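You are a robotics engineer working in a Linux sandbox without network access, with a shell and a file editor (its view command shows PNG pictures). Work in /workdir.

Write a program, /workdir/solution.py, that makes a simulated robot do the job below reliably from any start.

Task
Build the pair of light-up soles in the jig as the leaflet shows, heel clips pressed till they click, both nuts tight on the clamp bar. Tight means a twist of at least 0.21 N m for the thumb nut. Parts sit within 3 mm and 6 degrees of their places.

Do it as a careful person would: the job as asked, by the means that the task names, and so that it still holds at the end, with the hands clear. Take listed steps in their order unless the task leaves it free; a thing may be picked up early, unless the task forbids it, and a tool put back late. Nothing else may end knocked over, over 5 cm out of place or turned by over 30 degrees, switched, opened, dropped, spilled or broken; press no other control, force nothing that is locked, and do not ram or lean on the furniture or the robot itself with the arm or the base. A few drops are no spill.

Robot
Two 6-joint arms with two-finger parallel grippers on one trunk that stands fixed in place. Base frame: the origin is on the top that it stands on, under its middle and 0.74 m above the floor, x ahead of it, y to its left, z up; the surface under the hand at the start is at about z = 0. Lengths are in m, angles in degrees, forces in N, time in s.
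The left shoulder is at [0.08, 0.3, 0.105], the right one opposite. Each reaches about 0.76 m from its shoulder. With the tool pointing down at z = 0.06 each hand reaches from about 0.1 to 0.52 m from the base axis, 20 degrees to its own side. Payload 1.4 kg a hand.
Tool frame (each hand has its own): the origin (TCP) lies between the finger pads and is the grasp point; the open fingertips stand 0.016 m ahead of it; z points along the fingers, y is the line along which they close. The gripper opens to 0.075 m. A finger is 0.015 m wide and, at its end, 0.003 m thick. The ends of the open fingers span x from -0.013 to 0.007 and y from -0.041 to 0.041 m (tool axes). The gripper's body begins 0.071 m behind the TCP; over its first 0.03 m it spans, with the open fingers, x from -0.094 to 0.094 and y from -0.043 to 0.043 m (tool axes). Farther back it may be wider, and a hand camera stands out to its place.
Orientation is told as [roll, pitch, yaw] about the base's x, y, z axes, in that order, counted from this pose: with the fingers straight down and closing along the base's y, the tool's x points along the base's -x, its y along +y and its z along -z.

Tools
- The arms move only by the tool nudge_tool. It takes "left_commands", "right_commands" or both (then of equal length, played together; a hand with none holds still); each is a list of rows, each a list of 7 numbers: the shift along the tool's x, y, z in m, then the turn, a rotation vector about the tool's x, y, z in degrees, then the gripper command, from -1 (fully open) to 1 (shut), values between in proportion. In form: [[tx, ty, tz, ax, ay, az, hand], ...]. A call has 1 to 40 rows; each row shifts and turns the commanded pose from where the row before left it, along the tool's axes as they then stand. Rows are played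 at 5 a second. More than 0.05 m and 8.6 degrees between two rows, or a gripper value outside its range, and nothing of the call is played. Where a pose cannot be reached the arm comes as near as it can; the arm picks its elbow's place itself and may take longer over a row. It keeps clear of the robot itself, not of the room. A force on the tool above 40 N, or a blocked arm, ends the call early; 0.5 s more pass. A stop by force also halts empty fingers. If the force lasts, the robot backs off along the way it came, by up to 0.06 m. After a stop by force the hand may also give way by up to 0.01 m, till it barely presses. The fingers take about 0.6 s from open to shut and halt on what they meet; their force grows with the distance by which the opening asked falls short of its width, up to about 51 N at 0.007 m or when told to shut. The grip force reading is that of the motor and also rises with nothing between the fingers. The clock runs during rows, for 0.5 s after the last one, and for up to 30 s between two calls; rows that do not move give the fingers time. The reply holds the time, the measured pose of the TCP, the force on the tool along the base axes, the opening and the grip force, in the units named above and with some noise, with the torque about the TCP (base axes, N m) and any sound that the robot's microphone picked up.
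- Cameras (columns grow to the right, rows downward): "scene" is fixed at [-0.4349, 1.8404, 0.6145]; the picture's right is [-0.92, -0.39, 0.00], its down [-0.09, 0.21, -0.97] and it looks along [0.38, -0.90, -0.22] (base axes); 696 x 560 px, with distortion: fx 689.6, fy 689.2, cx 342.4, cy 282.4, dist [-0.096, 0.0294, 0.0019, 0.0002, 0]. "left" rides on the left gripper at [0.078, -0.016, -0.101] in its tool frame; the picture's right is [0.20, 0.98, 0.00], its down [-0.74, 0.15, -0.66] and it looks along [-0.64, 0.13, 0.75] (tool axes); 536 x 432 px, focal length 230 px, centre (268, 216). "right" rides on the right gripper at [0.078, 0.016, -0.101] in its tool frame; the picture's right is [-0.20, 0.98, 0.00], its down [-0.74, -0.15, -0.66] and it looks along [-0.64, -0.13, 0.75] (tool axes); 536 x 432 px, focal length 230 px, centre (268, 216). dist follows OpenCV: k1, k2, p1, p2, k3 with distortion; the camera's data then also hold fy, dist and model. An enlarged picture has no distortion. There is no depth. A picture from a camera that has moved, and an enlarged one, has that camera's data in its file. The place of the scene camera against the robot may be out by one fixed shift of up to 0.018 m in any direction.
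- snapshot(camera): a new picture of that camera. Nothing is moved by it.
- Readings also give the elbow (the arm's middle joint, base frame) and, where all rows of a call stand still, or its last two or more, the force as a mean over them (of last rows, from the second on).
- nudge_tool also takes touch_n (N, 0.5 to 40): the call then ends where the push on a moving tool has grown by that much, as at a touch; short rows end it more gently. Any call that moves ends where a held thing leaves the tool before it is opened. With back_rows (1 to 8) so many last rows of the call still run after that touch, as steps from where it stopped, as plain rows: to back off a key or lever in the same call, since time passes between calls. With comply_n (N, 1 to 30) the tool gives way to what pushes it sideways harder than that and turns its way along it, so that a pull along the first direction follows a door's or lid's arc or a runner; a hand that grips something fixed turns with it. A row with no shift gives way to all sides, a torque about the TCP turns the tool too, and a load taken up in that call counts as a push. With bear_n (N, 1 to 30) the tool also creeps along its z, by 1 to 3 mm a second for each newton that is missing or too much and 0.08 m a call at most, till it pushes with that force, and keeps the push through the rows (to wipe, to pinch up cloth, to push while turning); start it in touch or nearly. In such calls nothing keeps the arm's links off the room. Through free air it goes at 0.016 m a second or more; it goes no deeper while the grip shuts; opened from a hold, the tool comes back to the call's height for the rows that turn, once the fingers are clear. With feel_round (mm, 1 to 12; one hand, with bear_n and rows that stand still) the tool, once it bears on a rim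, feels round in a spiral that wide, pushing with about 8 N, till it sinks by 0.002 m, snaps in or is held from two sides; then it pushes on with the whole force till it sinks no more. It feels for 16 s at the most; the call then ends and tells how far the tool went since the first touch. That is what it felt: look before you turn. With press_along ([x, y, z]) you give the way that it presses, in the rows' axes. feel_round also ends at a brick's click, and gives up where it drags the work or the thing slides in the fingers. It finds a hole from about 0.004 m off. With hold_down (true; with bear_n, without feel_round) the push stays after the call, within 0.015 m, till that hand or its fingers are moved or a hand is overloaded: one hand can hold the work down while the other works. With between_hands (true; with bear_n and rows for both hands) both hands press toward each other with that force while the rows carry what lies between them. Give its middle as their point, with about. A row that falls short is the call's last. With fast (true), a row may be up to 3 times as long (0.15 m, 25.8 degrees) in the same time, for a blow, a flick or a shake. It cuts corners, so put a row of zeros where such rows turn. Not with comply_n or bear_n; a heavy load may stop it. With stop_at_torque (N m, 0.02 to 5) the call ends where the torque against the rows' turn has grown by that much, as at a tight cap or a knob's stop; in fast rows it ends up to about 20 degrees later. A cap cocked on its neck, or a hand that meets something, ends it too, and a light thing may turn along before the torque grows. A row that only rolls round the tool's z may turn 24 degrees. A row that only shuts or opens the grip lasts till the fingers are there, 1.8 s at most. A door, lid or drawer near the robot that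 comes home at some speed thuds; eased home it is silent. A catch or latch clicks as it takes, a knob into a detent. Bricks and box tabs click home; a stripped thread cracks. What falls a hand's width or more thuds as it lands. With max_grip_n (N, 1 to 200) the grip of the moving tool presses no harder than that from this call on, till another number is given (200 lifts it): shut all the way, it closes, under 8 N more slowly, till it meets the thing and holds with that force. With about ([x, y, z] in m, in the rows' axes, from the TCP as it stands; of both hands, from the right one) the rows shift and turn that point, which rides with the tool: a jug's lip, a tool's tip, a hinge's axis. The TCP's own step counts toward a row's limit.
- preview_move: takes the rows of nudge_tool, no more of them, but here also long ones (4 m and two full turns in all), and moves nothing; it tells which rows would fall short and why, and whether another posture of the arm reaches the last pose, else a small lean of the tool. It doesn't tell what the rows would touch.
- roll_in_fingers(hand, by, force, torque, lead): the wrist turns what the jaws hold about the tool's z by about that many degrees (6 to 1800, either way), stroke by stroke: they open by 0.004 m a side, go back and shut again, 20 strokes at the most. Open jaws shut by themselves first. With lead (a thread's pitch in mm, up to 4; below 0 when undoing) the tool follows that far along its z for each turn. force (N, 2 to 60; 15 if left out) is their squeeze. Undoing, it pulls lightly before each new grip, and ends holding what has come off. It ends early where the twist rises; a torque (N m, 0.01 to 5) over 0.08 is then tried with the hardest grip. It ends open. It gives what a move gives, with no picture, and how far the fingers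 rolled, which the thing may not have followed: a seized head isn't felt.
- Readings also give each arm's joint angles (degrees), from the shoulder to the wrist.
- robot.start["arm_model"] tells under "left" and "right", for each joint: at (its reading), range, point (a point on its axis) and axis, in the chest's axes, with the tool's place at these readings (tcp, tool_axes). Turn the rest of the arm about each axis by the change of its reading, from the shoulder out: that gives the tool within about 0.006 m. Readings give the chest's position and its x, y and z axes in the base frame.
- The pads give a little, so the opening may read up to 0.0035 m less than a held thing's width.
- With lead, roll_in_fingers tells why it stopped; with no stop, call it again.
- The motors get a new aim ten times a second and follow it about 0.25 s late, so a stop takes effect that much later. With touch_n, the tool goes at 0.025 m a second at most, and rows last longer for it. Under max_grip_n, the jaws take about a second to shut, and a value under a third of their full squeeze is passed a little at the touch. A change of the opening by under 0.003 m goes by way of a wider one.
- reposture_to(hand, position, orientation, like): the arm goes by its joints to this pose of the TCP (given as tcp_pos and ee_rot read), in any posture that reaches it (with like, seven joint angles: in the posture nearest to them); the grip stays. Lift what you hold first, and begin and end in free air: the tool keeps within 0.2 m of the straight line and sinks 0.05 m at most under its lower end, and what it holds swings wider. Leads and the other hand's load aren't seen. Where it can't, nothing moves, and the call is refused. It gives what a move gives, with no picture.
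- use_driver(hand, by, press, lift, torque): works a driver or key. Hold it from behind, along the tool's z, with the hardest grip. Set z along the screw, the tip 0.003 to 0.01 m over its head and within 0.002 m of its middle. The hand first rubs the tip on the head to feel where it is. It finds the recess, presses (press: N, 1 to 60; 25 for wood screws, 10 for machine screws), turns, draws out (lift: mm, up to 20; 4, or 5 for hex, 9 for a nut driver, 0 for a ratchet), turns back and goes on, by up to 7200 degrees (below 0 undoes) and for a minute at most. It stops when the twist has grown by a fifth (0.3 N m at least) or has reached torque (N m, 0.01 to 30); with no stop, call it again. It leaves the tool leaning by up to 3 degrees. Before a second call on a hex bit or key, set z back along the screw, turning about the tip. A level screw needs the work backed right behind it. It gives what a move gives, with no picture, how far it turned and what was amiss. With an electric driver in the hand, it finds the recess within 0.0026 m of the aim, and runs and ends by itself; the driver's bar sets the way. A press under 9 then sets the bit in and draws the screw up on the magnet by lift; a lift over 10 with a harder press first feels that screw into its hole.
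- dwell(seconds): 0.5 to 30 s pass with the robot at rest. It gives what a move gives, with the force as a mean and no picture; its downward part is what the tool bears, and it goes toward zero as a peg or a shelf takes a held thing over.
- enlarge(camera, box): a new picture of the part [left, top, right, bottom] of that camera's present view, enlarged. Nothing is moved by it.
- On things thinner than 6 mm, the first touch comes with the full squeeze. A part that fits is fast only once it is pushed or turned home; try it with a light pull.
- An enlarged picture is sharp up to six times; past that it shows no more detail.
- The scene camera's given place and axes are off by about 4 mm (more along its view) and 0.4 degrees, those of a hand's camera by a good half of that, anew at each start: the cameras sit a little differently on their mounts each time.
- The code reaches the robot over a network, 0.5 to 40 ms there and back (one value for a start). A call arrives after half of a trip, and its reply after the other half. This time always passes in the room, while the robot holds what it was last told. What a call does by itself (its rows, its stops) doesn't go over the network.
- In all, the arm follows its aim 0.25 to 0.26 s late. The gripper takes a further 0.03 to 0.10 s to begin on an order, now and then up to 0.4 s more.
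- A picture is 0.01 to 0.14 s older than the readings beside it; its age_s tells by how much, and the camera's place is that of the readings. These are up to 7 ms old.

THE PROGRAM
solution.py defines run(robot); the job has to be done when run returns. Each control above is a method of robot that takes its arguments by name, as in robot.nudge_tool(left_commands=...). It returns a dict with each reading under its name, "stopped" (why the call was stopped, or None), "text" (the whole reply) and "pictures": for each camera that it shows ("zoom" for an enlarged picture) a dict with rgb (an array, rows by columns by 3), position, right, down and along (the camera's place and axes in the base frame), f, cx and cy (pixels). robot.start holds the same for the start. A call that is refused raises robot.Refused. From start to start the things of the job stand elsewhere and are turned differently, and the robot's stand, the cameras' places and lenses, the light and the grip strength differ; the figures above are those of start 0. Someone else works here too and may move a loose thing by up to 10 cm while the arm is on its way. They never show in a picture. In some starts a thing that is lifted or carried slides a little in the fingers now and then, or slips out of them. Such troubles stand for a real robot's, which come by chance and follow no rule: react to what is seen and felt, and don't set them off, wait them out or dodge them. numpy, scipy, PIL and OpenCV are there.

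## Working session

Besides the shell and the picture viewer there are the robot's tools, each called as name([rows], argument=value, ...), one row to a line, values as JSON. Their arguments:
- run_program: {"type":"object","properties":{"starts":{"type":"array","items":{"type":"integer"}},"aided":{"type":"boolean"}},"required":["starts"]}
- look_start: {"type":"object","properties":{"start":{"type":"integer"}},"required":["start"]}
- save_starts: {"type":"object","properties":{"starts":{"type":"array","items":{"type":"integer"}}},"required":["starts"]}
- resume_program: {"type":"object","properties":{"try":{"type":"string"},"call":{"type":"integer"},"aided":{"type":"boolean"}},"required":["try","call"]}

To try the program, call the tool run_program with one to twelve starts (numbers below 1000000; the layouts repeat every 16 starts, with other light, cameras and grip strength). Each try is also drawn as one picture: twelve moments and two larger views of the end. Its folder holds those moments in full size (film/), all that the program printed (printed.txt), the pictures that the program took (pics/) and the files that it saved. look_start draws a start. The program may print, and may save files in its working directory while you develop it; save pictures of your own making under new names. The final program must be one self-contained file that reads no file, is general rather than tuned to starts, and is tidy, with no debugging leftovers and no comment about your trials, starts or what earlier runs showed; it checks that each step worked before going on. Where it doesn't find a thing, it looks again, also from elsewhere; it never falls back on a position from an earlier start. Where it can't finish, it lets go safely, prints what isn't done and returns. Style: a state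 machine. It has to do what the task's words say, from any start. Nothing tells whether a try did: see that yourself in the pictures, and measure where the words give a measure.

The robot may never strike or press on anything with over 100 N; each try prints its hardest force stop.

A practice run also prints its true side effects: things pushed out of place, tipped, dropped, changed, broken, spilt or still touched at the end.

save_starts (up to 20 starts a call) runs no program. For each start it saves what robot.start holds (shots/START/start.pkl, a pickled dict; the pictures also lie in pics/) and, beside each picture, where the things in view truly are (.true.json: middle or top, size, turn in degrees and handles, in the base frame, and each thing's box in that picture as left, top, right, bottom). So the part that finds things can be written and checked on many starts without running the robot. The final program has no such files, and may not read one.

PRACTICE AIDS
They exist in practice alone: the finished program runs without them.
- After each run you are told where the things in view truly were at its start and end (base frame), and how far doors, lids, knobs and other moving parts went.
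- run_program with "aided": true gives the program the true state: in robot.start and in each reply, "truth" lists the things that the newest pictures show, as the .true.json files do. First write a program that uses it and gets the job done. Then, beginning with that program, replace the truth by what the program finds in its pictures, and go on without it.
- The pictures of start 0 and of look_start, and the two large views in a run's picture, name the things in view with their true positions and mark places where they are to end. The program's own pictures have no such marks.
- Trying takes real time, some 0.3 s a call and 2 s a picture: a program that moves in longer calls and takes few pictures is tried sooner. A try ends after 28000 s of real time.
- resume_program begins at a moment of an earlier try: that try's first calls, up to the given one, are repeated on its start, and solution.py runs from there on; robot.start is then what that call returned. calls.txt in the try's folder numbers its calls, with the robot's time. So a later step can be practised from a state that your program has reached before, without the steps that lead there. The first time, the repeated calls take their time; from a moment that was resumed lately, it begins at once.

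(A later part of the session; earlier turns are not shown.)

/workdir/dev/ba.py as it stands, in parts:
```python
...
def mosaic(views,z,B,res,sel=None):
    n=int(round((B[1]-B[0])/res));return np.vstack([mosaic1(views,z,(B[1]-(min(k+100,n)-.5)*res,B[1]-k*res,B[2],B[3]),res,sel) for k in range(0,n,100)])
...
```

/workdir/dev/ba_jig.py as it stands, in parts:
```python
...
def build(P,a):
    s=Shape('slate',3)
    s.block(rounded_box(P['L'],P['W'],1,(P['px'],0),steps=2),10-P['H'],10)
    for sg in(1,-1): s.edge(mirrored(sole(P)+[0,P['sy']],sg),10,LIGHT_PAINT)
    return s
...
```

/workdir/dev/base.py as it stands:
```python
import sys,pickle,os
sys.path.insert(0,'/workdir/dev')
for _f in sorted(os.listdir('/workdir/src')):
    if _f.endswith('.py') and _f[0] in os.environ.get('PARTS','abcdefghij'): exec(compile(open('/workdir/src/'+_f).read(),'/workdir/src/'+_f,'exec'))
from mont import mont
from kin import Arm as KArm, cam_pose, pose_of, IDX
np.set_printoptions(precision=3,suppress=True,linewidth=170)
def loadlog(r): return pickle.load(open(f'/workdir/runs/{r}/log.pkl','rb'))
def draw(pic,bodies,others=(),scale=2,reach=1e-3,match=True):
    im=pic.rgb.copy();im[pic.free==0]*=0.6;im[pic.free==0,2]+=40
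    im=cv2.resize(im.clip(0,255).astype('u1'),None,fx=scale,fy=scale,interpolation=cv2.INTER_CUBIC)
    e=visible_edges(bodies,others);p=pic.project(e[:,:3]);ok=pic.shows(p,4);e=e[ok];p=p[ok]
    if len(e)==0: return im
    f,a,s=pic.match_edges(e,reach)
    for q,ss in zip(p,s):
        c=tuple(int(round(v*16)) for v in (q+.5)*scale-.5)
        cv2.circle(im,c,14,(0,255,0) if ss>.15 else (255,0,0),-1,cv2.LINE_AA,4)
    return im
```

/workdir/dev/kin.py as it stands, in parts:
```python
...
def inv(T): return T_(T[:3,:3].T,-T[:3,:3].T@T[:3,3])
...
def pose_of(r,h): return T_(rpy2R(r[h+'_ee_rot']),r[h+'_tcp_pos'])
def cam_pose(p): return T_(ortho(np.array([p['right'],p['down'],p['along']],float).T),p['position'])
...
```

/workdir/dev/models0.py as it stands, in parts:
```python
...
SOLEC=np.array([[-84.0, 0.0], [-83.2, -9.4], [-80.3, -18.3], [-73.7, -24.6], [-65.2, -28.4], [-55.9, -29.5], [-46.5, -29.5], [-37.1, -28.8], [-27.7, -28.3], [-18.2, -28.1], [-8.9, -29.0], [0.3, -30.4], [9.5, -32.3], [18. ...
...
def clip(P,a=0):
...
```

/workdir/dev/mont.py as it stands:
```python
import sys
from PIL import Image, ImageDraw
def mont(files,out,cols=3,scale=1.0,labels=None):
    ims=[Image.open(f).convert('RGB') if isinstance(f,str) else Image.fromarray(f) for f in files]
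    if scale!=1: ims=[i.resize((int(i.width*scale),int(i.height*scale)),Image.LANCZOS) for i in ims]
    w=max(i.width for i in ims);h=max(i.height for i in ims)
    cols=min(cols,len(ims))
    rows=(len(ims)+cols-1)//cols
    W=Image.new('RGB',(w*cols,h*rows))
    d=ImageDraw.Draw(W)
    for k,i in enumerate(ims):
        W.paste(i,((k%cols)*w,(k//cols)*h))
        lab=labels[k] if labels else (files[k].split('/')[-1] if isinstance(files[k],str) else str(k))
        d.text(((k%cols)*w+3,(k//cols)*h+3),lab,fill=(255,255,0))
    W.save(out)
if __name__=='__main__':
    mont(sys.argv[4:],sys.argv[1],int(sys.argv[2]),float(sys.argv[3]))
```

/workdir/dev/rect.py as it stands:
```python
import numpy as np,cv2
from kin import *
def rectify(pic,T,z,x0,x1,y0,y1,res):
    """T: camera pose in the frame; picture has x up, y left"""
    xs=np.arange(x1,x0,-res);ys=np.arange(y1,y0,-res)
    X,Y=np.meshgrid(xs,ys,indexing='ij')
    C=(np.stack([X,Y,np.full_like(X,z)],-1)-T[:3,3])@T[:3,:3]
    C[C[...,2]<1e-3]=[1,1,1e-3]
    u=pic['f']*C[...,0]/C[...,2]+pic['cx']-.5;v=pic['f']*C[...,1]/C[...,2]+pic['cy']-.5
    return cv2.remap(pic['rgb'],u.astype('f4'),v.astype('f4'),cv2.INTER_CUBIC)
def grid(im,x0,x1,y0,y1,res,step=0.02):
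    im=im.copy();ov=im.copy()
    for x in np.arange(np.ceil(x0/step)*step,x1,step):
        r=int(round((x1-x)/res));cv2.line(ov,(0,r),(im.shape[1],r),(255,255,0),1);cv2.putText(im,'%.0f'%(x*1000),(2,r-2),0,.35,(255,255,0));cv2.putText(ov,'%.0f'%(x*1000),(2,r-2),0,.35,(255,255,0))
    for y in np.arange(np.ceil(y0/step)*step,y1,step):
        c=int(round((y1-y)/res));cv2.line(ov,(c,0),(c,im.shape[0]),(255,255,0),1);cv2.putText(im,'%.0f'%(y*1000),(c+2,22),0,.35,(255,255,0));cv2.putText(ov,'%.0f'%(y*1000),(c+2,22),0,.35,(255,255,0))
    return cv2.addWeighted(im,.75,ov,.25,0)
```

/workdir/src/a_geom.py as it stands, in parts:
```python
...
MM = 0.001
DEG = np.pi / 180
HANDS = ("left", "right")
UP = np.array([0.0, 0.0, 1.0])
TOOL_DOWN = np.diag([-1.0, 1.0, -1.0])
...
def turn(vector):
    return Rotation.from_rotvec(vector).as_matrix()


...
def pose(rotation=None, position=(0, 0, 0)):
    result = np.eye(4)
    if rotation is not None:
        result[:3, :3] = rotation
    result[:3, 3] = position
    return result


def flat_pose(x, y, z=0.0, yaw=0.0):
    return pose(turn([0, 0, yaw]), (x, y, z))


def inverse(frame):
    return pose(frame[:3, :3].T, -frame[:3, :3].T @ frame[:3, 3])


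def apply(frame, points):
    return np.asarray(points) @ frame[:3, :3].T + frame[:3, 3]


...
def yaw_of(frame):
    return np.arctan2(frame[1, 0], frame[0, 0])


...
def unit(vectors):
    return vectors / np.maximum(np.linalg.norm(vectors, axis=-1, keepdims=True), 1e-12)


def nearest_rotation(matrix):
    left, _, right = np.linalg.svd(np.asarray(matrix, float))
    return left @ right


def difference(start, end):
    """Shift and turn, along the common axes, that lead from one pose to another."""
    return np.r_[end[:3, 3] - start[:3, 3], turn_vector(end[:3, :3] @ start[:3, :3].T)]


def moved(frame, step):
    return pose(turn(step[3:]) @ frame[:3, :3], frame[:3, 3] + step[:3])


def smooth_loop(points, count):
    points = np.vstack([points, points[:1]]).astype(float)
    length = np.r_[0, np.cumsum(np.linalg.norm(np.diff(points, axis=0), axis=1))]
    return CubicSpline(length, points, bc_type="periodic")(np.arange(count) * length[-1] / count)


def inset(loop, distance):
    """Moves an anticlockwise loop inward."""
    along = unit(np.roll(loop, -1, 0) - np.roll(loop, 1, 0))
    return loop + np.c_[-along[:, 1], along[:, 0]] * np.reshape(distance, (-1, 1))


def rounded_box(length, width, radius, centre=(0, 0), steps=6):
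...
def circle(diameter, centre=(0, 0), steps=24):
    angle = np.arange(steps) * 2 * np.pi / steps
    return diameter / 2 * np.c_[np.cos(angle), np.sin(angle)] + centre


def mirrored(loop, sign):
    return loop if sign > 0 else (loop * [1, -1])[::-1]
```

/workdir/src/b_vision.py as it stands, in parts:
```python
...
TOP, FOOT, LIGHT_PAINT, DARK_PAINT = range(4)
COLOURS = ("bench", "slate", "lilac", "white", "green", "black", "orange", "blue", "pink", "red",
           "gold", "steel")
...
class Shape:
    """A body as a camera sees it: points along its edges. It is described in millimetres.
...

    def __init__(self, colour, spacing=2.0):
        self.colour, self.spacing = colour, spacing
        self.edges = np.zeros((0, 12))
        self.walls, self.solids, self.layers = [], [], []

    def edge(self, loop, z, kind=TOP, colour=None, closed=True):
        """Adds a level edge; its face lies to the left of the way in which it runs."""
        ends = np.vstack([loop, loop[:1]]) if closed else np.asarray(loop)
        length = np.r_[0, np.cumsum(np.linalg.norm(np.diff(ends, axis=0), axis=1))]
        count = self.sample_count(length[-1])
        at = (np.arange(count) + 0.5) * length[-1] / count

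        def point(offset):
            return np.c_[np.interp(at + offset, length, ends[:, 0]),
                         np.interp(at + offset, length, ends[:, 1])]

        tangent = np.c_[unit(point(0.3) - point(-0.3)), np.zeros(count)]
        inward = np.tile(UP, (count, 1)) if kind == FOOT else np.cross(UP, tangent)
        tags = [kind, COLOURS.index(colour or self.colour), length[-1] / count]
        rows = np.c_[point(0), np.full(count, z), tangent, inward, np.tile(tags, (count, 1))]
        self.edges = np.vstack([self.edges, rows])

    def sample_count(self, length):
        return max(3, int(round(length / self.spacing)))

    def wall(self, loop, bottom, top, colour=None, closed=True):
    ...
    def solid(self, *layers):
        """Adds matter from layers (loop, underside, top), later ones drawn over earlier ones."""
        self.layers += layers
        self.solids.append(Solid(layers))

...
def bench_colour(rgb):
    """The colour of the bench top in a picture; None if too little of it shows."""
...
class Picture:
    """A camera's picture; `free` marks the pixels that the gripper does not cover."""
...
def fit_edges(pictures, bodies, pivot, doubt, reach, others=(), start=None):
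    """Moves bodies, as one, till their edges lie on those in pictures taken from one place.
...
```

View /workdir/tmp/a.png

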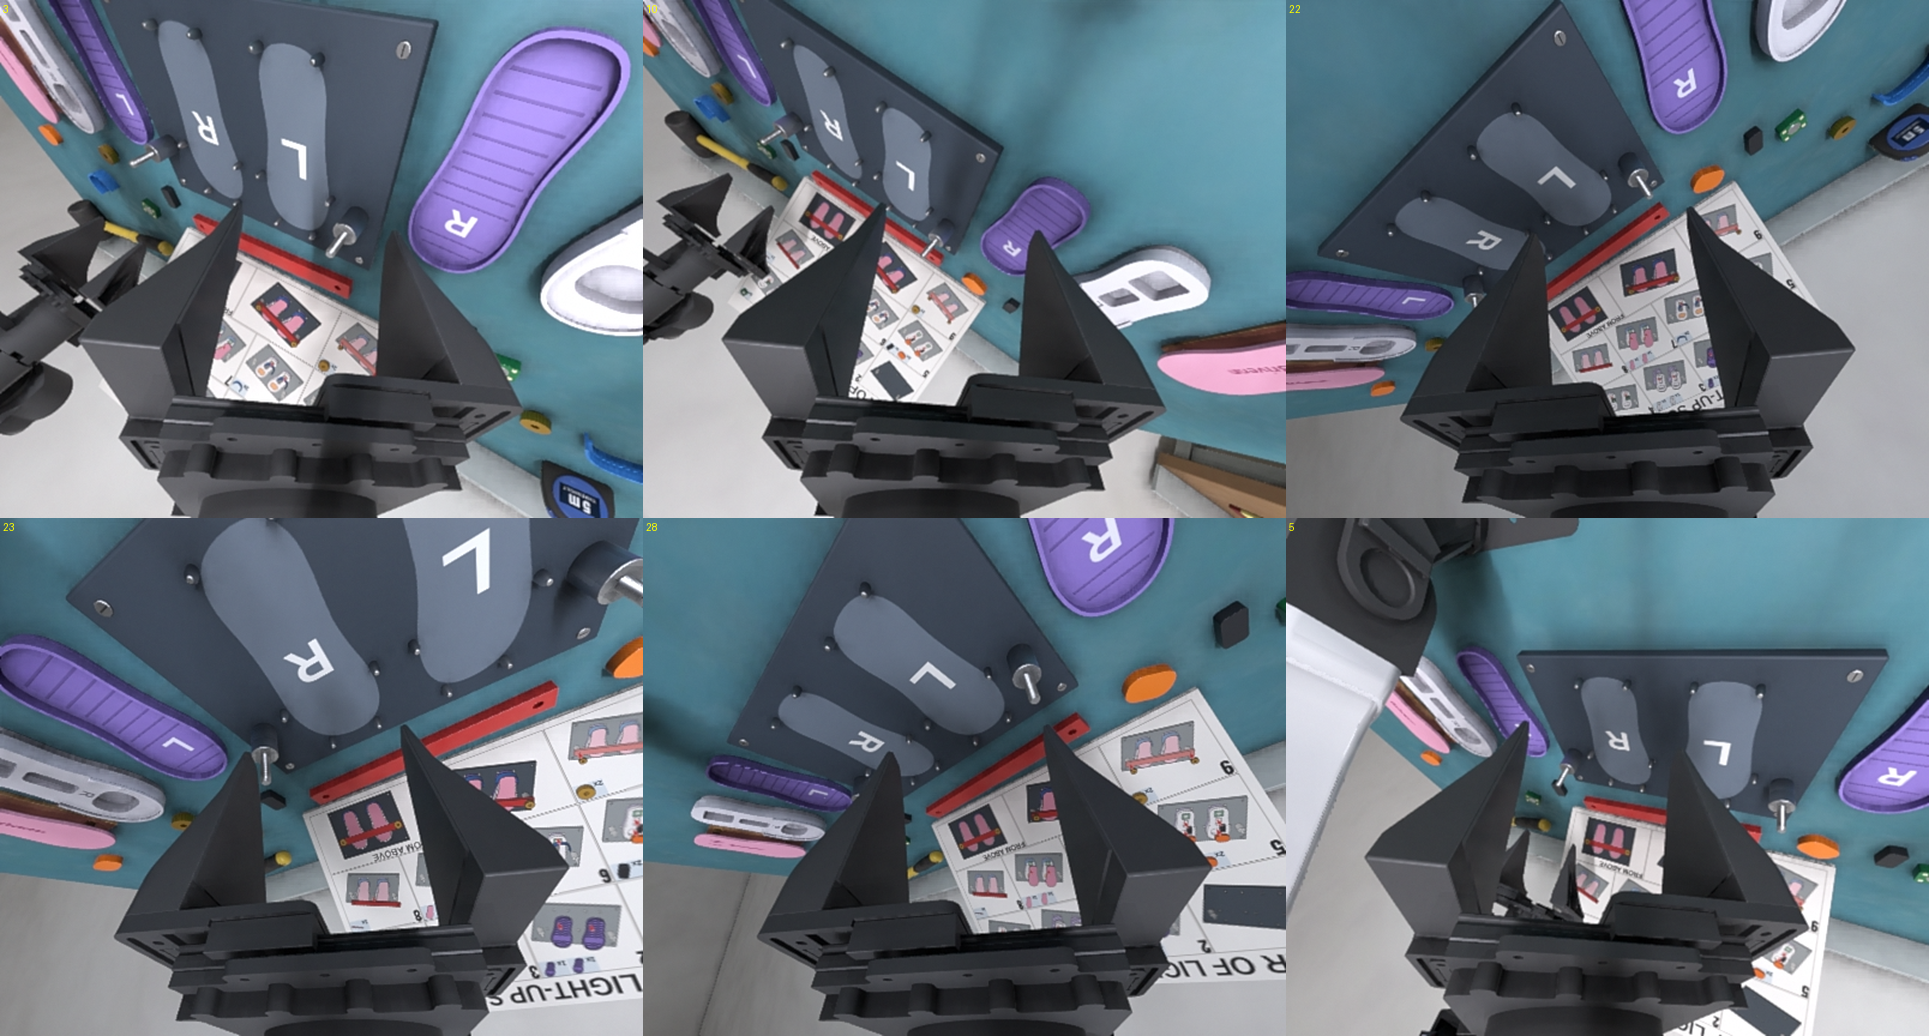

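```bash
cd /workdir/dev; cat > leaf.py <<'E'
from base import *
out,starts=pickle.load(open('/workdir/tmp/kin0.pkl','rb'))
C={o['i']:inverse(o['T']) for o in out if o['run']=='005_start4'}
def ray(i,u,v): return C[i][:3,3],C[i][:3,:3]@unit(np.array([(u/1.2-268)/230,(v/1.2-216)/230,1]))
def tri(obs):
    A=np.zeros((3,3));b=np.zeros(3)
    for o in obs:
        c,d=ray(*o);P=np.eye(3)-np.outer(d,d);A+=P;b+=P@c
    return np.linalg.solve(A,b)
a=tri([(28,555,170),(22,449,182),(10,342,298),(5,549,348)]);b=tri([(28,289,300),(23,302,292),(5,286,289),(10,162,176),(3,190,228)]);print(a,b)
ns=[np.cross(ray(*p)[1],ray(*q)[1]) for p,q in(((28,555,170),(28,641,338)),((22,449,182),(22,526,300)),((5,549,348),(5,533,515)),((10,342,298),(10,255,400)))]
print(np.linalg.svd(unit(np.array(ns)))[2][-1])
E
python3 leaf.py
```

```text
[0.213 0.23  0.001] [ 0.211 -0.187  0.002]
[ 0.028 -0.127  0.992]
```

```bash
cd /workdir/dev; cat >> leaf.py <<'E'
print(tri([(28,585,252),(22,471,226)]),tri([(28,637,335),(22,499,287)]),tri([(22,398,402),(23,540,477)]))
print(tri([(28,336,312),(22,290,313),(23,368,305),(5,325,316),(10,187,215)]))
E
python3 leaf.py
```

```text
[0.213 0.23  0.001] [ 0.211 -0.187  0.002]
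[ 0.028 -0.127  0.992]
[0.185 0.208 0.1  ] [0.442 0.233 0.138] [0.239 0.006 0.238]
[ 0.24  -0.107  0.035]
```

```bash
cd /workdir/dev; cat > ins.py <<'E'
from models0 import *
from rect import grid
D=pickle.load(open('/workdir/tmp/parts1.pkl','rb'))
R,V=D['heel clip'];s=clip(R);print((s.arc[30::3]).round(2).tolist(),s.arc[:,0].min(),s.arc[:,0].max())
ins=smooth_loop(SOLEC,704);print((inset(ins,-3.5)[:100:9]+[67,0]).round(2).tolist())
ims=[]
R,V=D['pink insole']
for sg in(1,-1):
    W=[v for v in V if v['arg']==sg and v['sup']>.9];B=(-.1,.1,-.05,.05);ims.append(grid(mosaic(W,.0042,B,.0002,lambda p:p.focal>240),*B,.0002,.01))
for v in V[1:7:2]: ims.append(cv2.resize(v['pics'][1].rgb.astype('u1'),None,fx=.93,fy=.93))
R,V=D['heel clip']
cl=[cv2.resize(v['pics'][1].rgb.astype('u1'),None,fx=.93,fy=.93) for v in V[1:9:2]]
a=np.hstack(ims[:2]);b=np.vstack([np.hstack(ims[2:4]),np.hstack(cl[:2]),np.hstack(cl[2:])]);c=np.zeros((max(len(a),len(b)),a.shape[1]+b.shape[1],3),'u1');c[:len(a),:a.shape[1]]=a;c[:len(b),a.shape[1]:]=b
cv2.imwrite('/workdir/tmp/a.png',c[...,::-1])
E
python3 ins.py; cat ../runs/005_start4/pics/010_*.json | head -c 700
```

```text
[[-20.47, 0.0], [-20.22, -6.21], [-19.17, -12.35], [-17.0, -18.17], [-13.47, -23.29], [-8.78, -27.38], [-3.31, -30.34], [2.61, -32.22], [8.76, -33.16], [14.97, -33.48], [21.19, -33.47]] -20.474876097225007 21.192370735172773
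[[-20.5, 0.02], [-20.23, -5.6], [-19.44, -11.18], [-17.85, -16.96], [-14.59, -22.44], [-10.01, -26.58], [-4.91, -29.63], [0.66, -31.72], [6.42, -32.71], [11.95, -33.03], [17.39, -33.09], [22.85, -32.87]]cat: '../runs/005_start4/pics/010_*.json': No such file or directory
```

View /workdir/tmp/a.png

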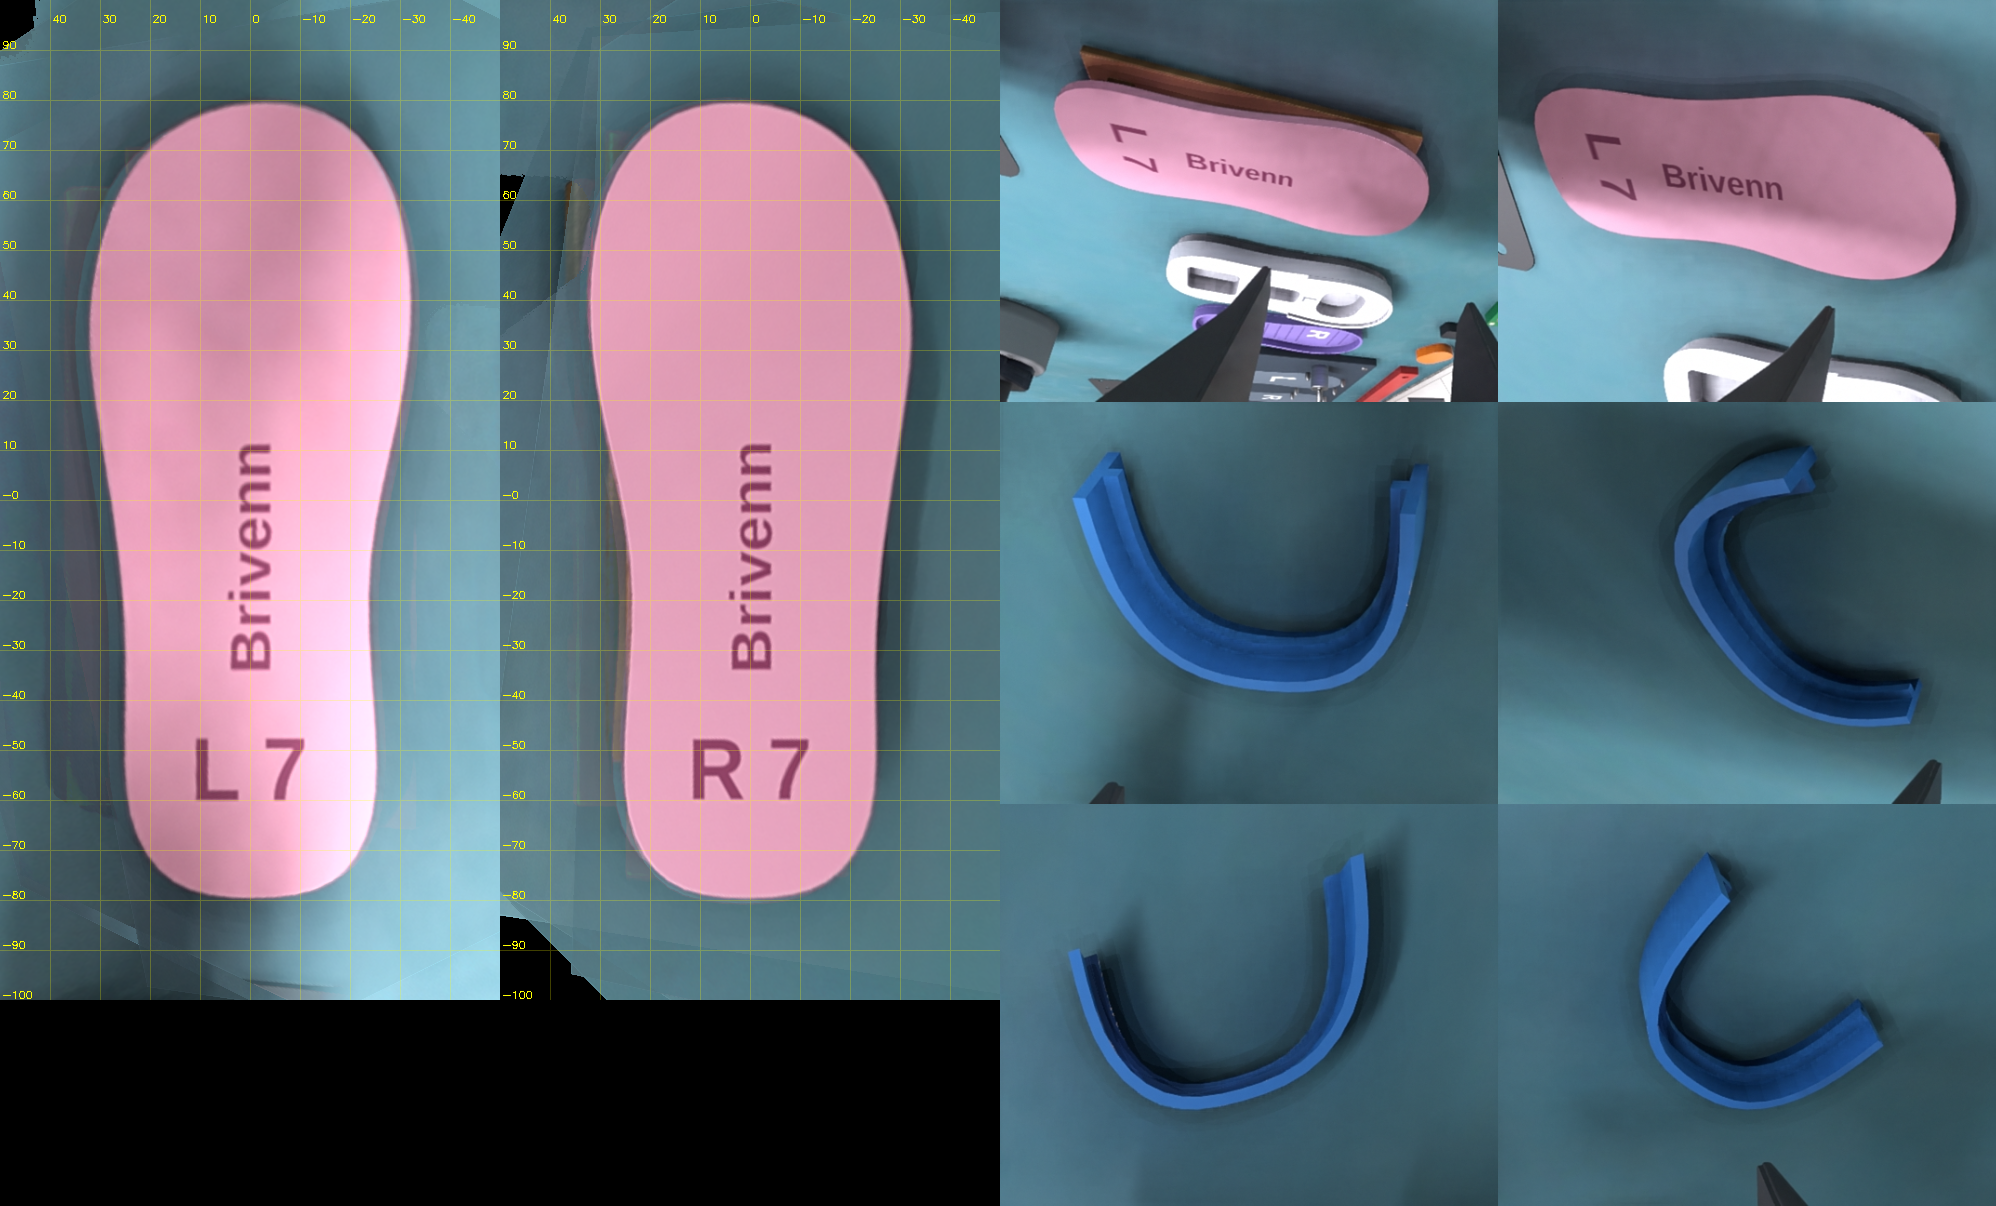

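```bash
cd /workdir; python3 - <<'E'
import re
s=open('src/a_geom.py').read()
s=s.replace("    return Rotation.from_rotvec(vector).as_matrix()\n","    return cv2.Rodrigues(np.array(vector, float))[0]\n")
open('src/a_geom.py','w').write(s)
E
cat > src/c_models.py <<'E'


# --------------------------------------------------------------------------- the parts and the jig
# Each shape has its origin under its middle and its x toward the toe; sizes are in millimetres.

SOLE = smooth_loop([
    (-84.0, 0.0), (-83.2, -9.4), (-80.3, -18.3), (-73.7, -24.6), (-65.2, -28.4), (-55.9, -29.5),
    (-46.5, -29.5), (-37.1, -28.8), (-27.7, -28.3), (-18.2, -28.1), (-8.9, -29.0), (0.3, -30.4),
    (9.5, -32.3), (18.7, -34.3), (28.1, -35.7), (37.5, -36.5), (47.0, -36.1), (56.4, -34.7),
    (65.6, -31.6), (73.8, -26.4), (80.1, -18.9), (83.4, -9.6), (83.9, 0.0), (82.1, 9.2),
    (78.2, 17.6), (72.1, 24.6), (64.5, 29.7), (56.0, 33.0), (46.9, 35.3), (37.5, 36.4),
    (28.0, 36.3), (18.5, 35.3), (9.2, 33.7), (0.0, 32.3), (-9.1, 31.1), (-18.2, 30.1),
    (-27.6, 29.5), (-37.1, 29.3), (-46.5, 29.5), (-55.9, 29.4), (-65.1, 28.0), (-73.4, 24.2),
    (-79.7, 18.0), (-83.0, 9.4)], 176)
LETTERS = {
    1: [[(50, 37), (-50, 37), (-50, -37), (-34, -37), (-34, 16), (50, 16)]],
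    -1: [[(50, 46), (-50, 46), (-50, 25), (-12, 25), (-12, 1), (-50, -23), (-50, -46), (-8, -19),
          (-3, -30), (7, -39), (21, -42), (37, -36), (46, -23), (50, -5)],
         [(34, 25), (34, -5), (29, -17), (20, -21), (9, -17), (4, -5), (4, 25)]]}
SLOT = 54.5
PLATE_TOP, POST_TOP, STUD_TOP = 12.0, 40.5, 65.0
STUD = np.array([35.0, 122.0])
MIDSOLE_TOP = 20.0
POCKETS = {"light module": (-54.8, 32, 28, 3.1), "arch shank": (-12.9, 36, 18, 4.0),
           "gel pad": (40.0, 34, 44, 14.1)}


def add_letter(shape, side, centre, size, z, kind):
    for loop in LETTERS[side]:
        shape.edge(np.array(loop) * size / 100 + centre, z, kind)


def jig_shape():
    plate = rounded_box(209, 289, 0.5, steps=2)
    jig = Shape("slate", plate, PLATE_TOP, spacing=3.0)
    jig.edge(plate, PLATE_TOP - 0.6)
    jig.edge(plate, 0, FOOT)
    jig.solid((plate, 0, PLATE_TOP - 0.6))
    for side, middle, size in ((1, (0.15, 53.55), 32.9), (-1, (0.0, -54.65), 28.2)):
        jig.edge(mirrored(SOLE + [0, SLOT], side), PLATE_TOP + 0.2, LIGHT_PAINT)
        add_letter(jig, side, middle, size, PLATE_TOP + 0.2, LIGHT_PAINT)
        for end in (92, -92):
            jig.edge(circle(8.1, (end, side * 132)), PLATE_TOP + 1.1, LIGHT_PAINT)
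        stud = STUD * [1, side]
        jig.edge(circle(22.2, stud), POST_TOP - 0.3, LIGHT_PAINT)
        jig.solid((circle(22, stud), PLATE_TOP, POST_TOP - 0.3))
        jig.solid((circle(8, stud), POST_TOP, STUD_TOP))
    return jig


def outsole_shape(side):
    outline = mirrored(inset(SOLE, 0.15), side)
    hollow = inset(outline, 2.6)
    outsole = Shape("lilac", outline, 11)
    outsole.edge(outline, 11)
    outsole.edge(outline, 0, FOOT)
    outsole.edge(hollow[::-1], 11)
    outsole.solid((outline, 0, 11), (hollow, 0, 3.2))
    middle, size = ((36.9, -1.05), 21.6) if side > 0 else ((36.85, -0.2), 20.8)
    add_letter(outsole, side, middle, size, 3.35, LIGHT_PAINT)
    return outsole


def midsole_shape(side):
    outline, top = inset(SOLE, 0.12), MIDSOLE_TOP
    front, back = np.arange(45, 132), np.r_[132:176, 0:45]
    rim = inset(outline, 3.05)[front][::-1]
    midsole = Shape("white", mirrored(outline, side), top)
    midsole.edge(mirrored(outline[back], side), top, closed=False)
    midsole.edge(mirrored(outline[front], side), top + 2.9, closed=False)
    midsole.edge(mirrored(rim, side), top + 2.9, closed=False)
    midsole.edge(mirrored(outline, side), 8, FOOT)
    layers = [(outline, 8, top), (inset(outline, 4), 0, top),
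              (np.vstack([outline[front], rim]), 8, top + 2.9)]
    for x, length, width, radius in POCKETS.values():
        pocket = rounded_box(length + 1, width + 1, radius + 0.55, (x, -0.5))
        midsole.edge(mirrored(pocket, side)[::-1], top)
        layers.append((pocket, 0, top - 12))
    midsole.solid(*[(mirrored(loop, side), low, high) for loop, low, high in layers])
    middle, size = ((14.5, -0.67), 10.4) if side > 0 else ((14.55, 0.17), 10.05)
    add_letter(midsole, side, middle, size, top, DARK_PAINT)
    return midsole


def block_shape(colour, outline, height, spacing=1.5):
    block = Shape(colour, outline, height, spacing)
    block.block(outline, 0, height)
    block.solid((outline, 0, height))
    return block


def insole_shape(side):
    insole = block_shape("pink", mirrored(inset(SOLE, 4.4), side), 4.2, 2.0)
    add_letter(insole, side, (-53.8, 6.65), 12, 4.2, DARK_PAINT)
    return insole


def insert_shape(name, colour):
    return block_shape(colour, rounded_box(*POCKETS[name][1:]), 11.5)


def clip_shape():
    half = inset(SOLE, -3.5)[:25] + [67, 0]
    arc = np.vstack([(half[1:] * [1, -1])[::-1], half])
    along = unit(np.gradient(arc, axis=0))
    inward = np.c_[-along[:, 1], along[:, 0]]
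    wall, ledge = np.vstack([arc, (arc + 2.75 * inward)[::-1]]), (arc + 5.95 * inward)[::-1]
    clip = Shape("blue", np.vstack([arc, (arc + 4 * inward)[::-1]]), 18.8, spacing=1.5)
    clip.edge(wall, 18.8)
    clip.edge(arc, 0, FOOT, closed=False)
    clip.wall(wall, 0, 18.8)
    clip.edge(ledge, 6.9, closed=False)
    clip.edge(ledge, 4.6, FOOT, closed=False)
    clip.solid((np.vstack([arc, ledge]), 4.6, 6.9), (wall, 0, 18.8))
    return clip


def bar_shape():
    bar = block_shape("red", rounded_box(276, 27.9, 0.5, steps=2), 11.6, 2.5)
    for end in (1, -1):
        bar.edge(circle(9.3, (end * STUD[1], 0))[::-1], 11.6)
    return bar


def nut_shape():
    rim = circle(28.3, steps=36)
    nut = Shape("gold", rim, 16, spacing=1.5)
    nut.block(rim, 5.3, 16)
    nut.edge(circle(8.3)[::-1], 16)
    nut.solid((rim, 5.3, 16), (circle(16), 0, 16))
    return nut


def fingers_shape():
    """The outlines that a hand's camera sees of its fingers, wide open, in the grip frame."""
    outer = [(-5.73, 24.43, 67.9), (-5.57, 7.58, 27.17), (-5.47, 2.82, 0.04)]
    inner = [(-5.29, 0.17, -0.25), (5.63, 0.09, 0.08), (18.48, 0.12, 14.33), (45.6, 1.95, 44.45)]
    fingers = Shape("slate", circle(80), 70)
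    for side in (1, -1):
        corners = (np.array(outer + inner) + [0, 37.5, 0]) * [1, side, 1]
        for i, (start, end) in enumerate(zip(corners, corners[1:])):
            inward = (0, 0, 1) if i == 2 else (0, -side if i < 2 else side, 0)
            fingers.line(start, end, inward)
    return fingers


SHAPES = {("jig", 0): jig_shape(), ("heel clip", 0): clip_shape(), ("clamp bar", 0): bar_shape(),
          ("thumb nut", 0): nut_shape(), ("fingers", 0): fingers_shape()}
SHAPES.update({(name, 0): insert_shape(name, colour)
               for name, colour in zip(POCKETS, ("green", "black", "orange"))})
SHAPES.update({(name, side): build(side) for side in (1, -1) for name, build in
               (("outsole", outsole_shape), ("midsole", midsole_shape), ("insole", insole_shape))})
E
python3 - <<'E'
s=open('/workdir/src/b_vision.py').read()
s=s.replace('''    def __init__(self, colour, spacing=2.0):
        self.colour, self.spacing = colour, spacing
''','''    def __init__(self, colour, outline, height, spacing=2.0):
        self.colour, self.outline, self.spacing = colour, outline, spacing
        self.height, self.radius = height * MM, np.linalg.norm(outline, axis=1).max() * MM
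''')
s=s.replace('''        count = self.sample_count(length[-1])
''','''        count = max(3, int(round(length[-1] / self.spacing)))
''')
s=s.replace('''    def sample_count(self, length):
        return max(3, int(round(length / self.spacing)))
''','''    def line(self, start, end, inward):
        """Adds a straight edge in any direction."""
        count = max(2, int(np.linalg.norm(end - start) / self.spacing))
        tags = [*unit(end - start), *inward, TOP, COLOURS.index(self.colour), self.spacing]
        self.edges = np.vstack([self.edges, [[*(start + share * (end - start)), *tags]
                                             for share in np.linspace(0.15, 0.8, count)]])
''')
open('/workdir/src/b_vision.py','w').write(s)
E
cat > src/d_arm.py <<'E'


# ---------------------------------------------------------------------------------------- arms
# Poses of a hand are those of its grip frame: the origin lies between the fingertips, z points
# back along the fingers, y is the way they close and x points away from the camera.

GRIP = pose(TOOL_DOWN, (0, 0, 16.3 * MM))
WIDE_OPEN = 75 * MM
JOINTS = [0, 1, 3, 4, 5, 6]
UPRIGHT = np.array([0, 0, 90, 90, 90, 0]) * DEG


class Linkage:
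    """The joints of an arm as the robot describes them."""

    def __init__(self, start, hand):
        model, chest = start["arm_model"][hand], np.array(start["chest position"])
        self.zero = np.array(model["at"])[JOINTS] * DEG
        self.limits = np.array(model["range"])[JOINTS] * DEG
        self.points = np.array(model["point"])[JOINTS] + chest
        self.axes = unit(np.array(model["axis"], float)[JOINTS])
        self.end = pose(nearest_rotation(np.transpose(model["tool_axes"])),
                        np.array(model["tcp"]) + chest) @ GRIP
        self.end, self.points, self.axes = self.chain(UPRIGHT)
        self.zero, self.foot = UPRIGHT, self.points[0] * [1, 1, 0]
        self.wrist = np.array([self.points[5, 0], self.foot[1], self.points[4, 2]])
        places = np.vstack([self.points[1:4], self.wrist]) - self.foot
        self.shoulder = places[0, 0] + 1j * places[0, 2]
        self.links = np.diff(places[:, 0] + 1j * places[:, 2])

    def chain(self, joints):
        """The grip frame and the joints' points and axes."""
        frame, points, axes = np.eye(4), [], []
        for point, axis, angle in zip(self.points, self.axes, joints - self.zero):
            points.append(apply(frame, point))
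            axes.append(frame[:3, :3] @ axis)
            rotation = turn(axis * angle)
            frame = frame @ pose(rotation, point - rotation @ point)
        return frame @ self.end, np.array(points), np.array(axes)

    def slopes(self, joints, point):
        """How a point of the hand shifts and turns with each joint."""
        _, points, axes = self.chain(joints)
        return np.c_[np.cross(axes, point - points), axes].T

    def solve(self, frames):
        """The joint angles, elbow up, for one frame or a stack of them, and their room to spare."""
        rotation = frames[..., :3, :3] @ self.end[:3, :3].T
        wrist = frames[..., :3, 3] + rotation @ (self.wrist - self.end[:3, 3]) - self.foot
        swing = np.arctan2(wrist[..., 1], wrist[..., 0])
        cos, sin = np.cos(swing)[..., None], np.sin(swing)[..., None]
        ahead = cos * rotation[..., 0, :] + sin * rotation[..., 1, :]
        aside = cos * rotation[..., 1, :] - sin * rotation[..., 0, :]
        pitch = np.arctan2(ahead[..., 2], rotation[..., 2, 2])
        upper, fore, drop = self.links
        span = (np.hypot(wrist[..., 0], wrist[..., 1]) + 1j * wrist[..., 2]
                - drop * np.exp(-1j * pitch) - self.shoulder)
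        bend = (abs(upper) ** 2 + abs(span) ** 2 - abs(fore) ** 2) / (2 * abs(upper) * abs(span))
        rise = np.angle(span) + np.arccos(np.clip(bend, -1, 1))
        shoulder = np.angle(upper) - rise
        elbow = np.angle(fore) - np.angle(span - abs(upper) * np.exp(1j * rise))
        joints = UPRIGHT + np.stack([
            swing, shoulder, elbow - shoulder, pitch - elbow,
            np.arcsin(np.clip(aside[..., 2], -1, 1)), -np.arctan2(aside[..., 0], aside[..., 1])], -1)
        room = np.minimum(joints - self.limits[:, 0], self.limits[:, 1] - joints).min(-1)
        return joints, np.where(np.abs(bend) < 0.99, room, -np.pi)

    def joints_at(self, frame):
        """As `solve`, refined so that `chain` gives the same frame back."""
        joints = self.solve(frame)[0]
        miss = difference(self.chain(joints)[0], frame)
        return joints + np.linalg.lstsq(self.slopes(joints, frame[:3, 3]), miss, rcond=1e-2)[0]


class Calibration:
    """Learns how far a hand truly is from where the motors say, from things seen lying level.

    The unknowns are six joint offsets, the give of four joints under the arm's weight, the height
    and tilt of the arm's foot, a shift and turn of the hand, and the place and yaw of the jig.
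    """
    OFFSETS, GIVE, FOOT, HAND, JIG = (slice(*ends) for ends in
                                      ((0, 6), (6, 10), (10, 13), (13, 19), (19, 22)))
    PLAY = np.array([0.1, 0.05, 0.05, 0.08, 0.08, 0.08]) * DEG

    def __init__(self, linkage):
        self.linkage = linkage
        self.values = np.r_[np.zeros(6), np.array([0.07, 0, 0.65, 0.7]) * DEG,
                            -2 * MM, 0, -0.7 * DEG, np.zeros(9)]
        self.spread = np.diag(np.square(np.r_[
            np.array([0.3, 0.7, 0.8, 3, 2, 2, 0.08, 0.15, 0.15, 0.25]) * DEG,
            3 * MM, 0.5 * DEG, 0.8 * DEG, np.array([1, 1, 1]) * MM, np.full(3, 0.3 * DEG), 1, 1, 1]))

    def errors(self, joints, values):
        frame, points, axes = self.linkage.chain(joints)
        masses = np.array([points[2], points[3], apply(frame, [0, 0, 0.106])])
        weights = np.array([[0.7, 0.4, 1], [0, 0.4, 1], [0, 0, 1], [0, 0, 1]])
        levers = weights @ masses - weights.sum(1)[:, None] * points[1:5]
        torques = np.sum(np.cross(levers, -9.81 * UP) * axes[1:5], 1)
        return values[self.OFFSETS] + np.r_[0, values[self.GIVE] * torques, 0]

    def ends(self, values):
        """What comes before the first joint and after the last one."""
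        foot = pose(None, self.linkage.foot)
        lean = moved(np.eye(4), np.r_[0, 0, values[self.FOOT], 0])
        return foot @ lean @ inverse(foot), moved(np.eye(4), values[self.HAND])

    def true_frame(self, joints, values=None):
        values = self.values if values is None else values
        before, after = self.ends(values)
        return before @ self.linkage.chain(joints + self.errors(joints, values))[0] @ after

    def joints_for(self, frame):
        """The joint readings at which the hand truly has this pose."""
        before, after = self.ends(self.values)
        joints = self.linkage.joints_at(inverse(before) @ frame @ inverse(after))
        return joints - self.errors(joints - self.values[self.OFFSETS], self.values)

    def room(self, frames):
        """How far the joints stay from their limits at these true poses, roughly."""
        before, after = self.ends(self.values)
        joints, room = self.linkage.solve(inverse(before) @ frames @ inverse(after))
        joints = joints - self.errors(UPRIGHT, self.values)
        limits = self.linkage.limits
        spare = np.minimum(joints - limits[:, 0], limits[:, 1] - joints).min(-1)
        return np.where(room > -np.pi, spare, room)

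    def learn(self, joints, seen, spread, height, is_jig):
        """Takes in a thing's pose in the grip frame; False if it cannot be lying level."""
        def miss(values):
            frame = self.true_frame(joints, values) @ seen
            x, y, yaw = values[self.JIG] if is_jig else (*guess[:2, 3], yaw_of(guess))
            return difference(flat_pose(x, y, height, yaw), frame)

        guess = self.true_frame(joints) @ seen
        if is_jig and self.spread[-1, -1] > 0.5:
            self.values[self.JIG] = *guess[:2, 3], yaw_of(guess)
        axes, play = np.kron(np.eye(2), guess[:3, :3]), self.linkage.slopes(joints, guess[:3, 3])
        noise = (2 * axes @ spread @ axes.T + (play * self.PLAY ** 2) @ play.T
                 + np.diag(np.square([0.3 * MM] * 3 + [0.06 * DEG] * 3)))
        if not is_jig:
            noise += np.diag([1.0, 1, 0, 0, 0, 1])
        values = self.values
        for _ in range(2):
            base = miss(values)
            slopes = np.transpose([(miss(values + step) - base) / 1e-5
                                   for step in 1e-5 * np.eye(len(values))])
            surprise = slopes @ (values - self.values) - base
            weight = np.linalg.inv(slopes @ self.spread @ slopes.T + noise)
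            gain = self.spread @ slopes.T @ weight
            values = self.values + gain @ surprise
        if surprise @ weight @ surprise > (45 if is_jig else 25):
            return False
        self.values, self.spread = values, self.spread - gain @ slopes @ self.spread
        return True
E
cat > dev/t_arm.py <<'E'
from base import *
out,starts=pickle.load(open('/workdir/tmp/kin0.pkl','rb'))
for r in starts:
  for h in HANDS:
    S=starts[r];lk=Linkage(S,h);cal=Calibration(lk);mount=inverse(pose_of(S,h)@GRIP)@cam_pose(S['pictures'][h]);E=[];ok=[];Z=[]
    sh=S['pictures'][h];pic=Picture(sh,bench_colour(sh['rgb']) if bench_colour(sh['rgb']) is not None else np.array([80,120,130.]))
    G=inverse(mount);f=fit_edges([pic],[(SHAPES['fingers',0],G)],G,[.003]*3+[.003]*3,.005);m2=inverse(f.change@G)
    for o in out:
        if o['run']!=r or o['hand']!=h or o['sup']<.8: continue
        F=o['cam']@inverse(mount);q=lk.joints_at(F);Z.append(np.abs(q/DEG-np.array(o['read'][h+'_joint angles'])[JOINTS]).max());Z.append(np.abs(difference(F,lk.chain(q)[0])).max()*1e3)
        seen=m2@o['T']@pose(None,(0,0,.0006));W=cal.true_frame(q)@seen;x,y,yaw=cal.values[cal.JIG]
        Tt=cal.true_frame(q);E.append(difference(Tt,flat_pose(x,y,0,yaw)@inverse(seen))*[1e3,1e3,1e3,57,57,57]);ok.append(cal.learn(q,seen,o['spread'],0,True))
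        Z.append(np.abs(cal.joints_for(cal.true_frame(q))-q).max()/DEG)
    print(r,h,'fing',f.support.round(2),(f.step[:3]*1e3).round(1),np.sqrt(np.diag(f.spread))[:3]*1e3,'ik',np.reshape(Z,(-1,3)).max(0),sum(ok),len(ok));print('   pred rms',np.sqrt(np.mean(np.square(E[4:]),0)),E[2]);v=cal.values;print('   ',(v[:10]/DEG).round(2),(v[10]*1e3).round(1),(v[11:13]/DEG).round(2),(v[13:16]*1e3).round(1),(v[16:19]/DEG).round(2),v[19:])
E
cd dev; python3 t_arm.py
```

```text
005_start1 left fing 0.85 [-3.2 -2.  -1.3] [0.159 0.127 0.337] ik [ 326.35  1023.188  400.521] 1 26
   pred rms [127.638 114.333 159.485  18.511  17.014   1.864] [ 24.283 -96.957   2.282   6.847  10.51    0.389]
    [ 0.    0.46 -0.12 11.02  3.65 -0.98  0.07 -0.01  0.65  0.71] 1.2 [ 0.27 -0.34] [0.  0.  0.4] [ 0.1   0.07 -0.02] [0.165 0.335 0.049]
005_start1 right fing 0.81 [-2.3 -0.6  1. ] [0.168 0.101 0.307] ik [1.478 0.    0.014] 5 5
   pred rms [0.328 0.047 2.308 0.24  0.109 0.118] [-0.552 -0.161  0.658 -0.026 -0.118 -0.213]
    [ 0.    0.13  0.04  1.8   0.17 -0.02  0.09  0.02  0.65  0.59] -1.5 [-0.05 -1.11] [-1.7 -1.8  0. ] [-0.    0.1  -0.12] [0.269 0.247 0.001]
005_start4 left fing 0.87 [ 0.7 -2.3  0.2] [0.148 0.094 0.289] ik [1372.002 2033.402 1420.071] 0 12
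   pred rms [355.032 325.98  536.038  27.005  43.445  43.735] [ 76.438 203.467 624.849  -3.096  -3.902   0.233]
    [0.   0.   0.   0.   0.   0.   0.07 0.   0.65 0.7 ] -2.0 [ 0.  -0.7] [0. 0. 0.] [0. 0. 0.] [0.321 0.471 0.103]
005_start4 right fing 0.81 [ 1.3 -0.1  2.1] [0.173 0.132 0.366] ik [0.786 0.    0.007] 26 26
   pred rms [0.444 0.518 0.198 0.064 0.085 0.107] [ 0.488 -0.33   0.995 -0.058 -0.022 -0.115]
    [-0.    0.21 -0.21 -1.47 -0.68  1.74  0.07 -0.03  0.6   0.75] -1.5 [-0.14 -0.84] [-0.1 -1.4  0.5] [ 0.06  0.33 -0.14] [ 0.287 -0.149  0.004]
005_start16 left fing 0.77 [-0.2 -1.6  1.4] [0.161 0.099 0.339] ik [1457.694 1932.763 1362.03 ] 1 10
   pred rms [274.027 340.72  531.212  17.591  46.074  12.904] [133.817 475.935 600.609  -2.724 -13.364   3.792]
    [ 0.   -1.61  0.22  1.16  1.99  0.62 -0.04 -0.    0.65  0.71] 5.1 [ 0.87 -0.14] [0.1 0.2 0.8] [-0.09 -0.06  0.03] [0.122 0.489 0.079]
005_start16 right fing 0.71 [-0.5  2.5 -0.6] [0.181 0.137 0.379] ik [0.711 0.    0.01 ] 26 26
   pred rms [0.581 0.687 0.52  0.116 0.097 0.128] [-0.486 -0.283  0.581 -0.001  0.04   0.108]
    [ 0.03  0.12  0.34 -4.   -1.62 -2.31  0.05 -0.1   0.64  0.62] 1.8 [-0.27 -0.64] [-0.1  1.1  0.1] [0.06 0.15 0.12] [ 0.345 -0.146  0.009]
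```

```bash
cd /workdir; python3 - <<'E'
s=open('/workdir/src/d_arm.py').read()
s=s.replace('''        self.zero, self.foot = UPRIGHT, self.points[0] * [1, 1, 0]
''','''        self.zero, self.foot = UPRIGHT, self.points[0] * [1, 1, 0]
        self.senses = np.sign(self.axes[range(6), [2, 1, 1, 1, 0, 2]])
''')
s=s.replace('''        joints = UPRIGHT + np.stack([
            swing, shoulder, elbow - shoulder, pitch - elbow,
            np.arcsin(np.clip(aside[..., 2], -1, 1)), -np.arctan2(aside[..., 0], aside[..., 1])], -1)''','''        joints = UPRIGHT + self.senses * np.stack([
            swing, shoulder, elbow - shoulder, pitch - elbow,
            -np.arcsin(np.clip(aside[..., 2], -1, 1)), np.arctan2(aside[..., 0], aside[..., 1])], -1)''')
open('/workdir/src/d_arm.py','w').write(s)
E
cd dev; python3 t_arm.py; python3 - <<'E'
from base import *
out,starts=pickle.load(open('/workdir/tmp/kin0.pkl','rb'))
r='005_start4';h='right';S=starts[r];mount=inverse(pose_of(S,h))@cam_pose(S['pictures'][h]);lk=Linkage(S,h)
for o in [o for o in out if o['run']==r and o['hand']==h][:8]:
    print(difference(mount,inverse(pose_of(o['read'],h))@o['cam'])*[1e3,1e3,1e3,57,57,57],lk.joints_at(o['cam']@inverse(mount)@GRIP)/DEG-np.array(o['read'][h+'_joint angles'])[JOINTS])
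print(S['pictures'][h]['right'],S['pictures'][h]['position'],S['pictures'][h].keys())
E
```

```text
005_start1 left fing 0.85 [-3.2 -2.  -1.3] [0.159 0.127 0.337] ik [0.644 0.    0.004] 26 26
   pred rms [0.328 0.566 0.251 0.077 0.087 0.12 ] [ 3.089 -1.169 -0.296  0.416  0.494  0.065]
    [-0.01  0.79  0.06  0.47 -0.5  -2.68  0.09 -0.02  0.62  0.8 ] -2.0 [-0.04 -1.51] [-1.2 -0.9  0.7] [ 0.02 -0.05 -0.13] [ 0.276  0.25  -0.002]
005_start1 right fing 0.81 [-2.3 -0.6  1. ] [0.168 0.101 0.307] ik [1.478 0.    0.014] 5 5
   pred rms [0.328 0.047 2.308 0.24  0.109 0.118] [-0.552 -0.161  0.658 -0.026 -0.118 -0.213]
    [ 0.    0.13  0.04  1.8   0.17 -0.02  0.09  0.02  0.65  0.59] -1.5 [-0.05 -1.11] [-1.7 -1.8  0. ] [-0.    0.1  -0.12] [0.269 0.247 0.001]
005_start4 left fing 0.87 [ 0.7 -2.3  0.2] [0.148 0.094 0.289] ik [0.517 0.    0.011] 12 12
   pred rms [0.644 0.352 0.406 0.121 0.069 0.08 ] [-0.313  0.589  0.122  0.088  0.064 -0.025]
    [-0.   -0.04 -0.03 -2.31 -1.65  1.18  0.07 -0.07  0.61  0.69] 0.5 [ 0.46 -0.68] [ 0.1 -0.7 -0.1] [-0.01  0.03 -0.02] [ 0.289 -0.155 -0.004]
005_start4 right fing 0.81 [ 1.3 -0.1  2.1] [0.173 0.132 0.366] ik [0.786 0.    0.007] 26 26
   pred rms [0.444 0.518 0.198 0.064 0.085 0.107] [ 0.488 -0.33   0.995 -0.058 -0.022 -0.115]
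    [-0.    0.21 -0.21 -1.47 -0.68  1.74  0.07 -0.03  0.6   0.75] -1.5 [-0.14 -0.84] [-0.1 -1.4  0.5] [ 0.06  0.33 -0.14] [ 0.287 -0.149  0.004]
005_start16 left fing 0.77 [-0.2 -1.6  1.4] [0.161 0.099 0.339] ik [1.465 0.    0.014] 10 10
   pred rms [1.304 0.605 0.534 0.108 0.17  0.11 ] [ 2.035  0.508  0.473 -0.063 -0.165 -0.17 ]
    [-0.    0.34  0.12  1.72  1.07 -0.31  0.04 -0.06  0.61  0.57] -1.0 [ 0.32 -0.8 ] [-1.2  0.9  0.4] [0.19 0.29 0.05] [ 0.322 -0.148  0.002]
005_start16 right fing 0.71 [-0.5  2.5 -0.6] [0.181 0.137 0.379] ik [0.711 0.    0.01 ] 26 26
   pred rms [0.581 0.687 0.52  0.116 0.097 0.128] [-0.486 -0.283  0.581 -0.001  0.04   0.108]
    [ 0.03  0.12  0.34 -4.   -1.62 -2.31  0.05 -0.1   0.64  0.62] 1.8 [-0.27 -0.64] [-0.1  1.1  0.1] [0.06 0.15 0.12] [ 0.345 -0.146  0.009]
[0.135 0.668 0.376 0.022 0.024 0.051] [-0.054  0.18   0.049 -0.163  0.002 -0.002]
[-0.225  0.504  0.428  0.004  0.002  0.07 ] [ 0.09   0.122  0.042 -0.067 -0.016  0.099]
[-0.249  0.226  0.353  0.017 -0.02   0.095] [ 0.022  0.049  0.    -0.039  0.002  0.052]
[-0.044  0.479  0.314 -0.051  0.024  0.012] [-0.113  0.138 -0.087 -0.076 -0.012 -0.079]
[ 1.8   -0.014  0.095  0.075  0.118  0.027] [-0.165 -0.244  0.431 -0.1    0.167 -0.105]
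[0.209 0.445 0.092 0.078 0.02  0.067] [ 0.061  0.027  0.071 -0.027  0.026  0.077]
[ 1.633  2.543  0.144 -0.042  0.185 -0.024] [-0.547 -0.506  0.583 -0.159  0.048 -0.542]
[ 0.002  0.584 -0.45   0.071  0.039  0.045] [ 0.098  0.064 -0.09  -0.001  0.019  0.081]
[ 0.202  0.979 -0.003] [ 0.322 -0.282  0.225] dict_keys(['position', 'right', 'down', 'along', 'f', 'cx', 'cy', 'age_s', 'rgb'])
```

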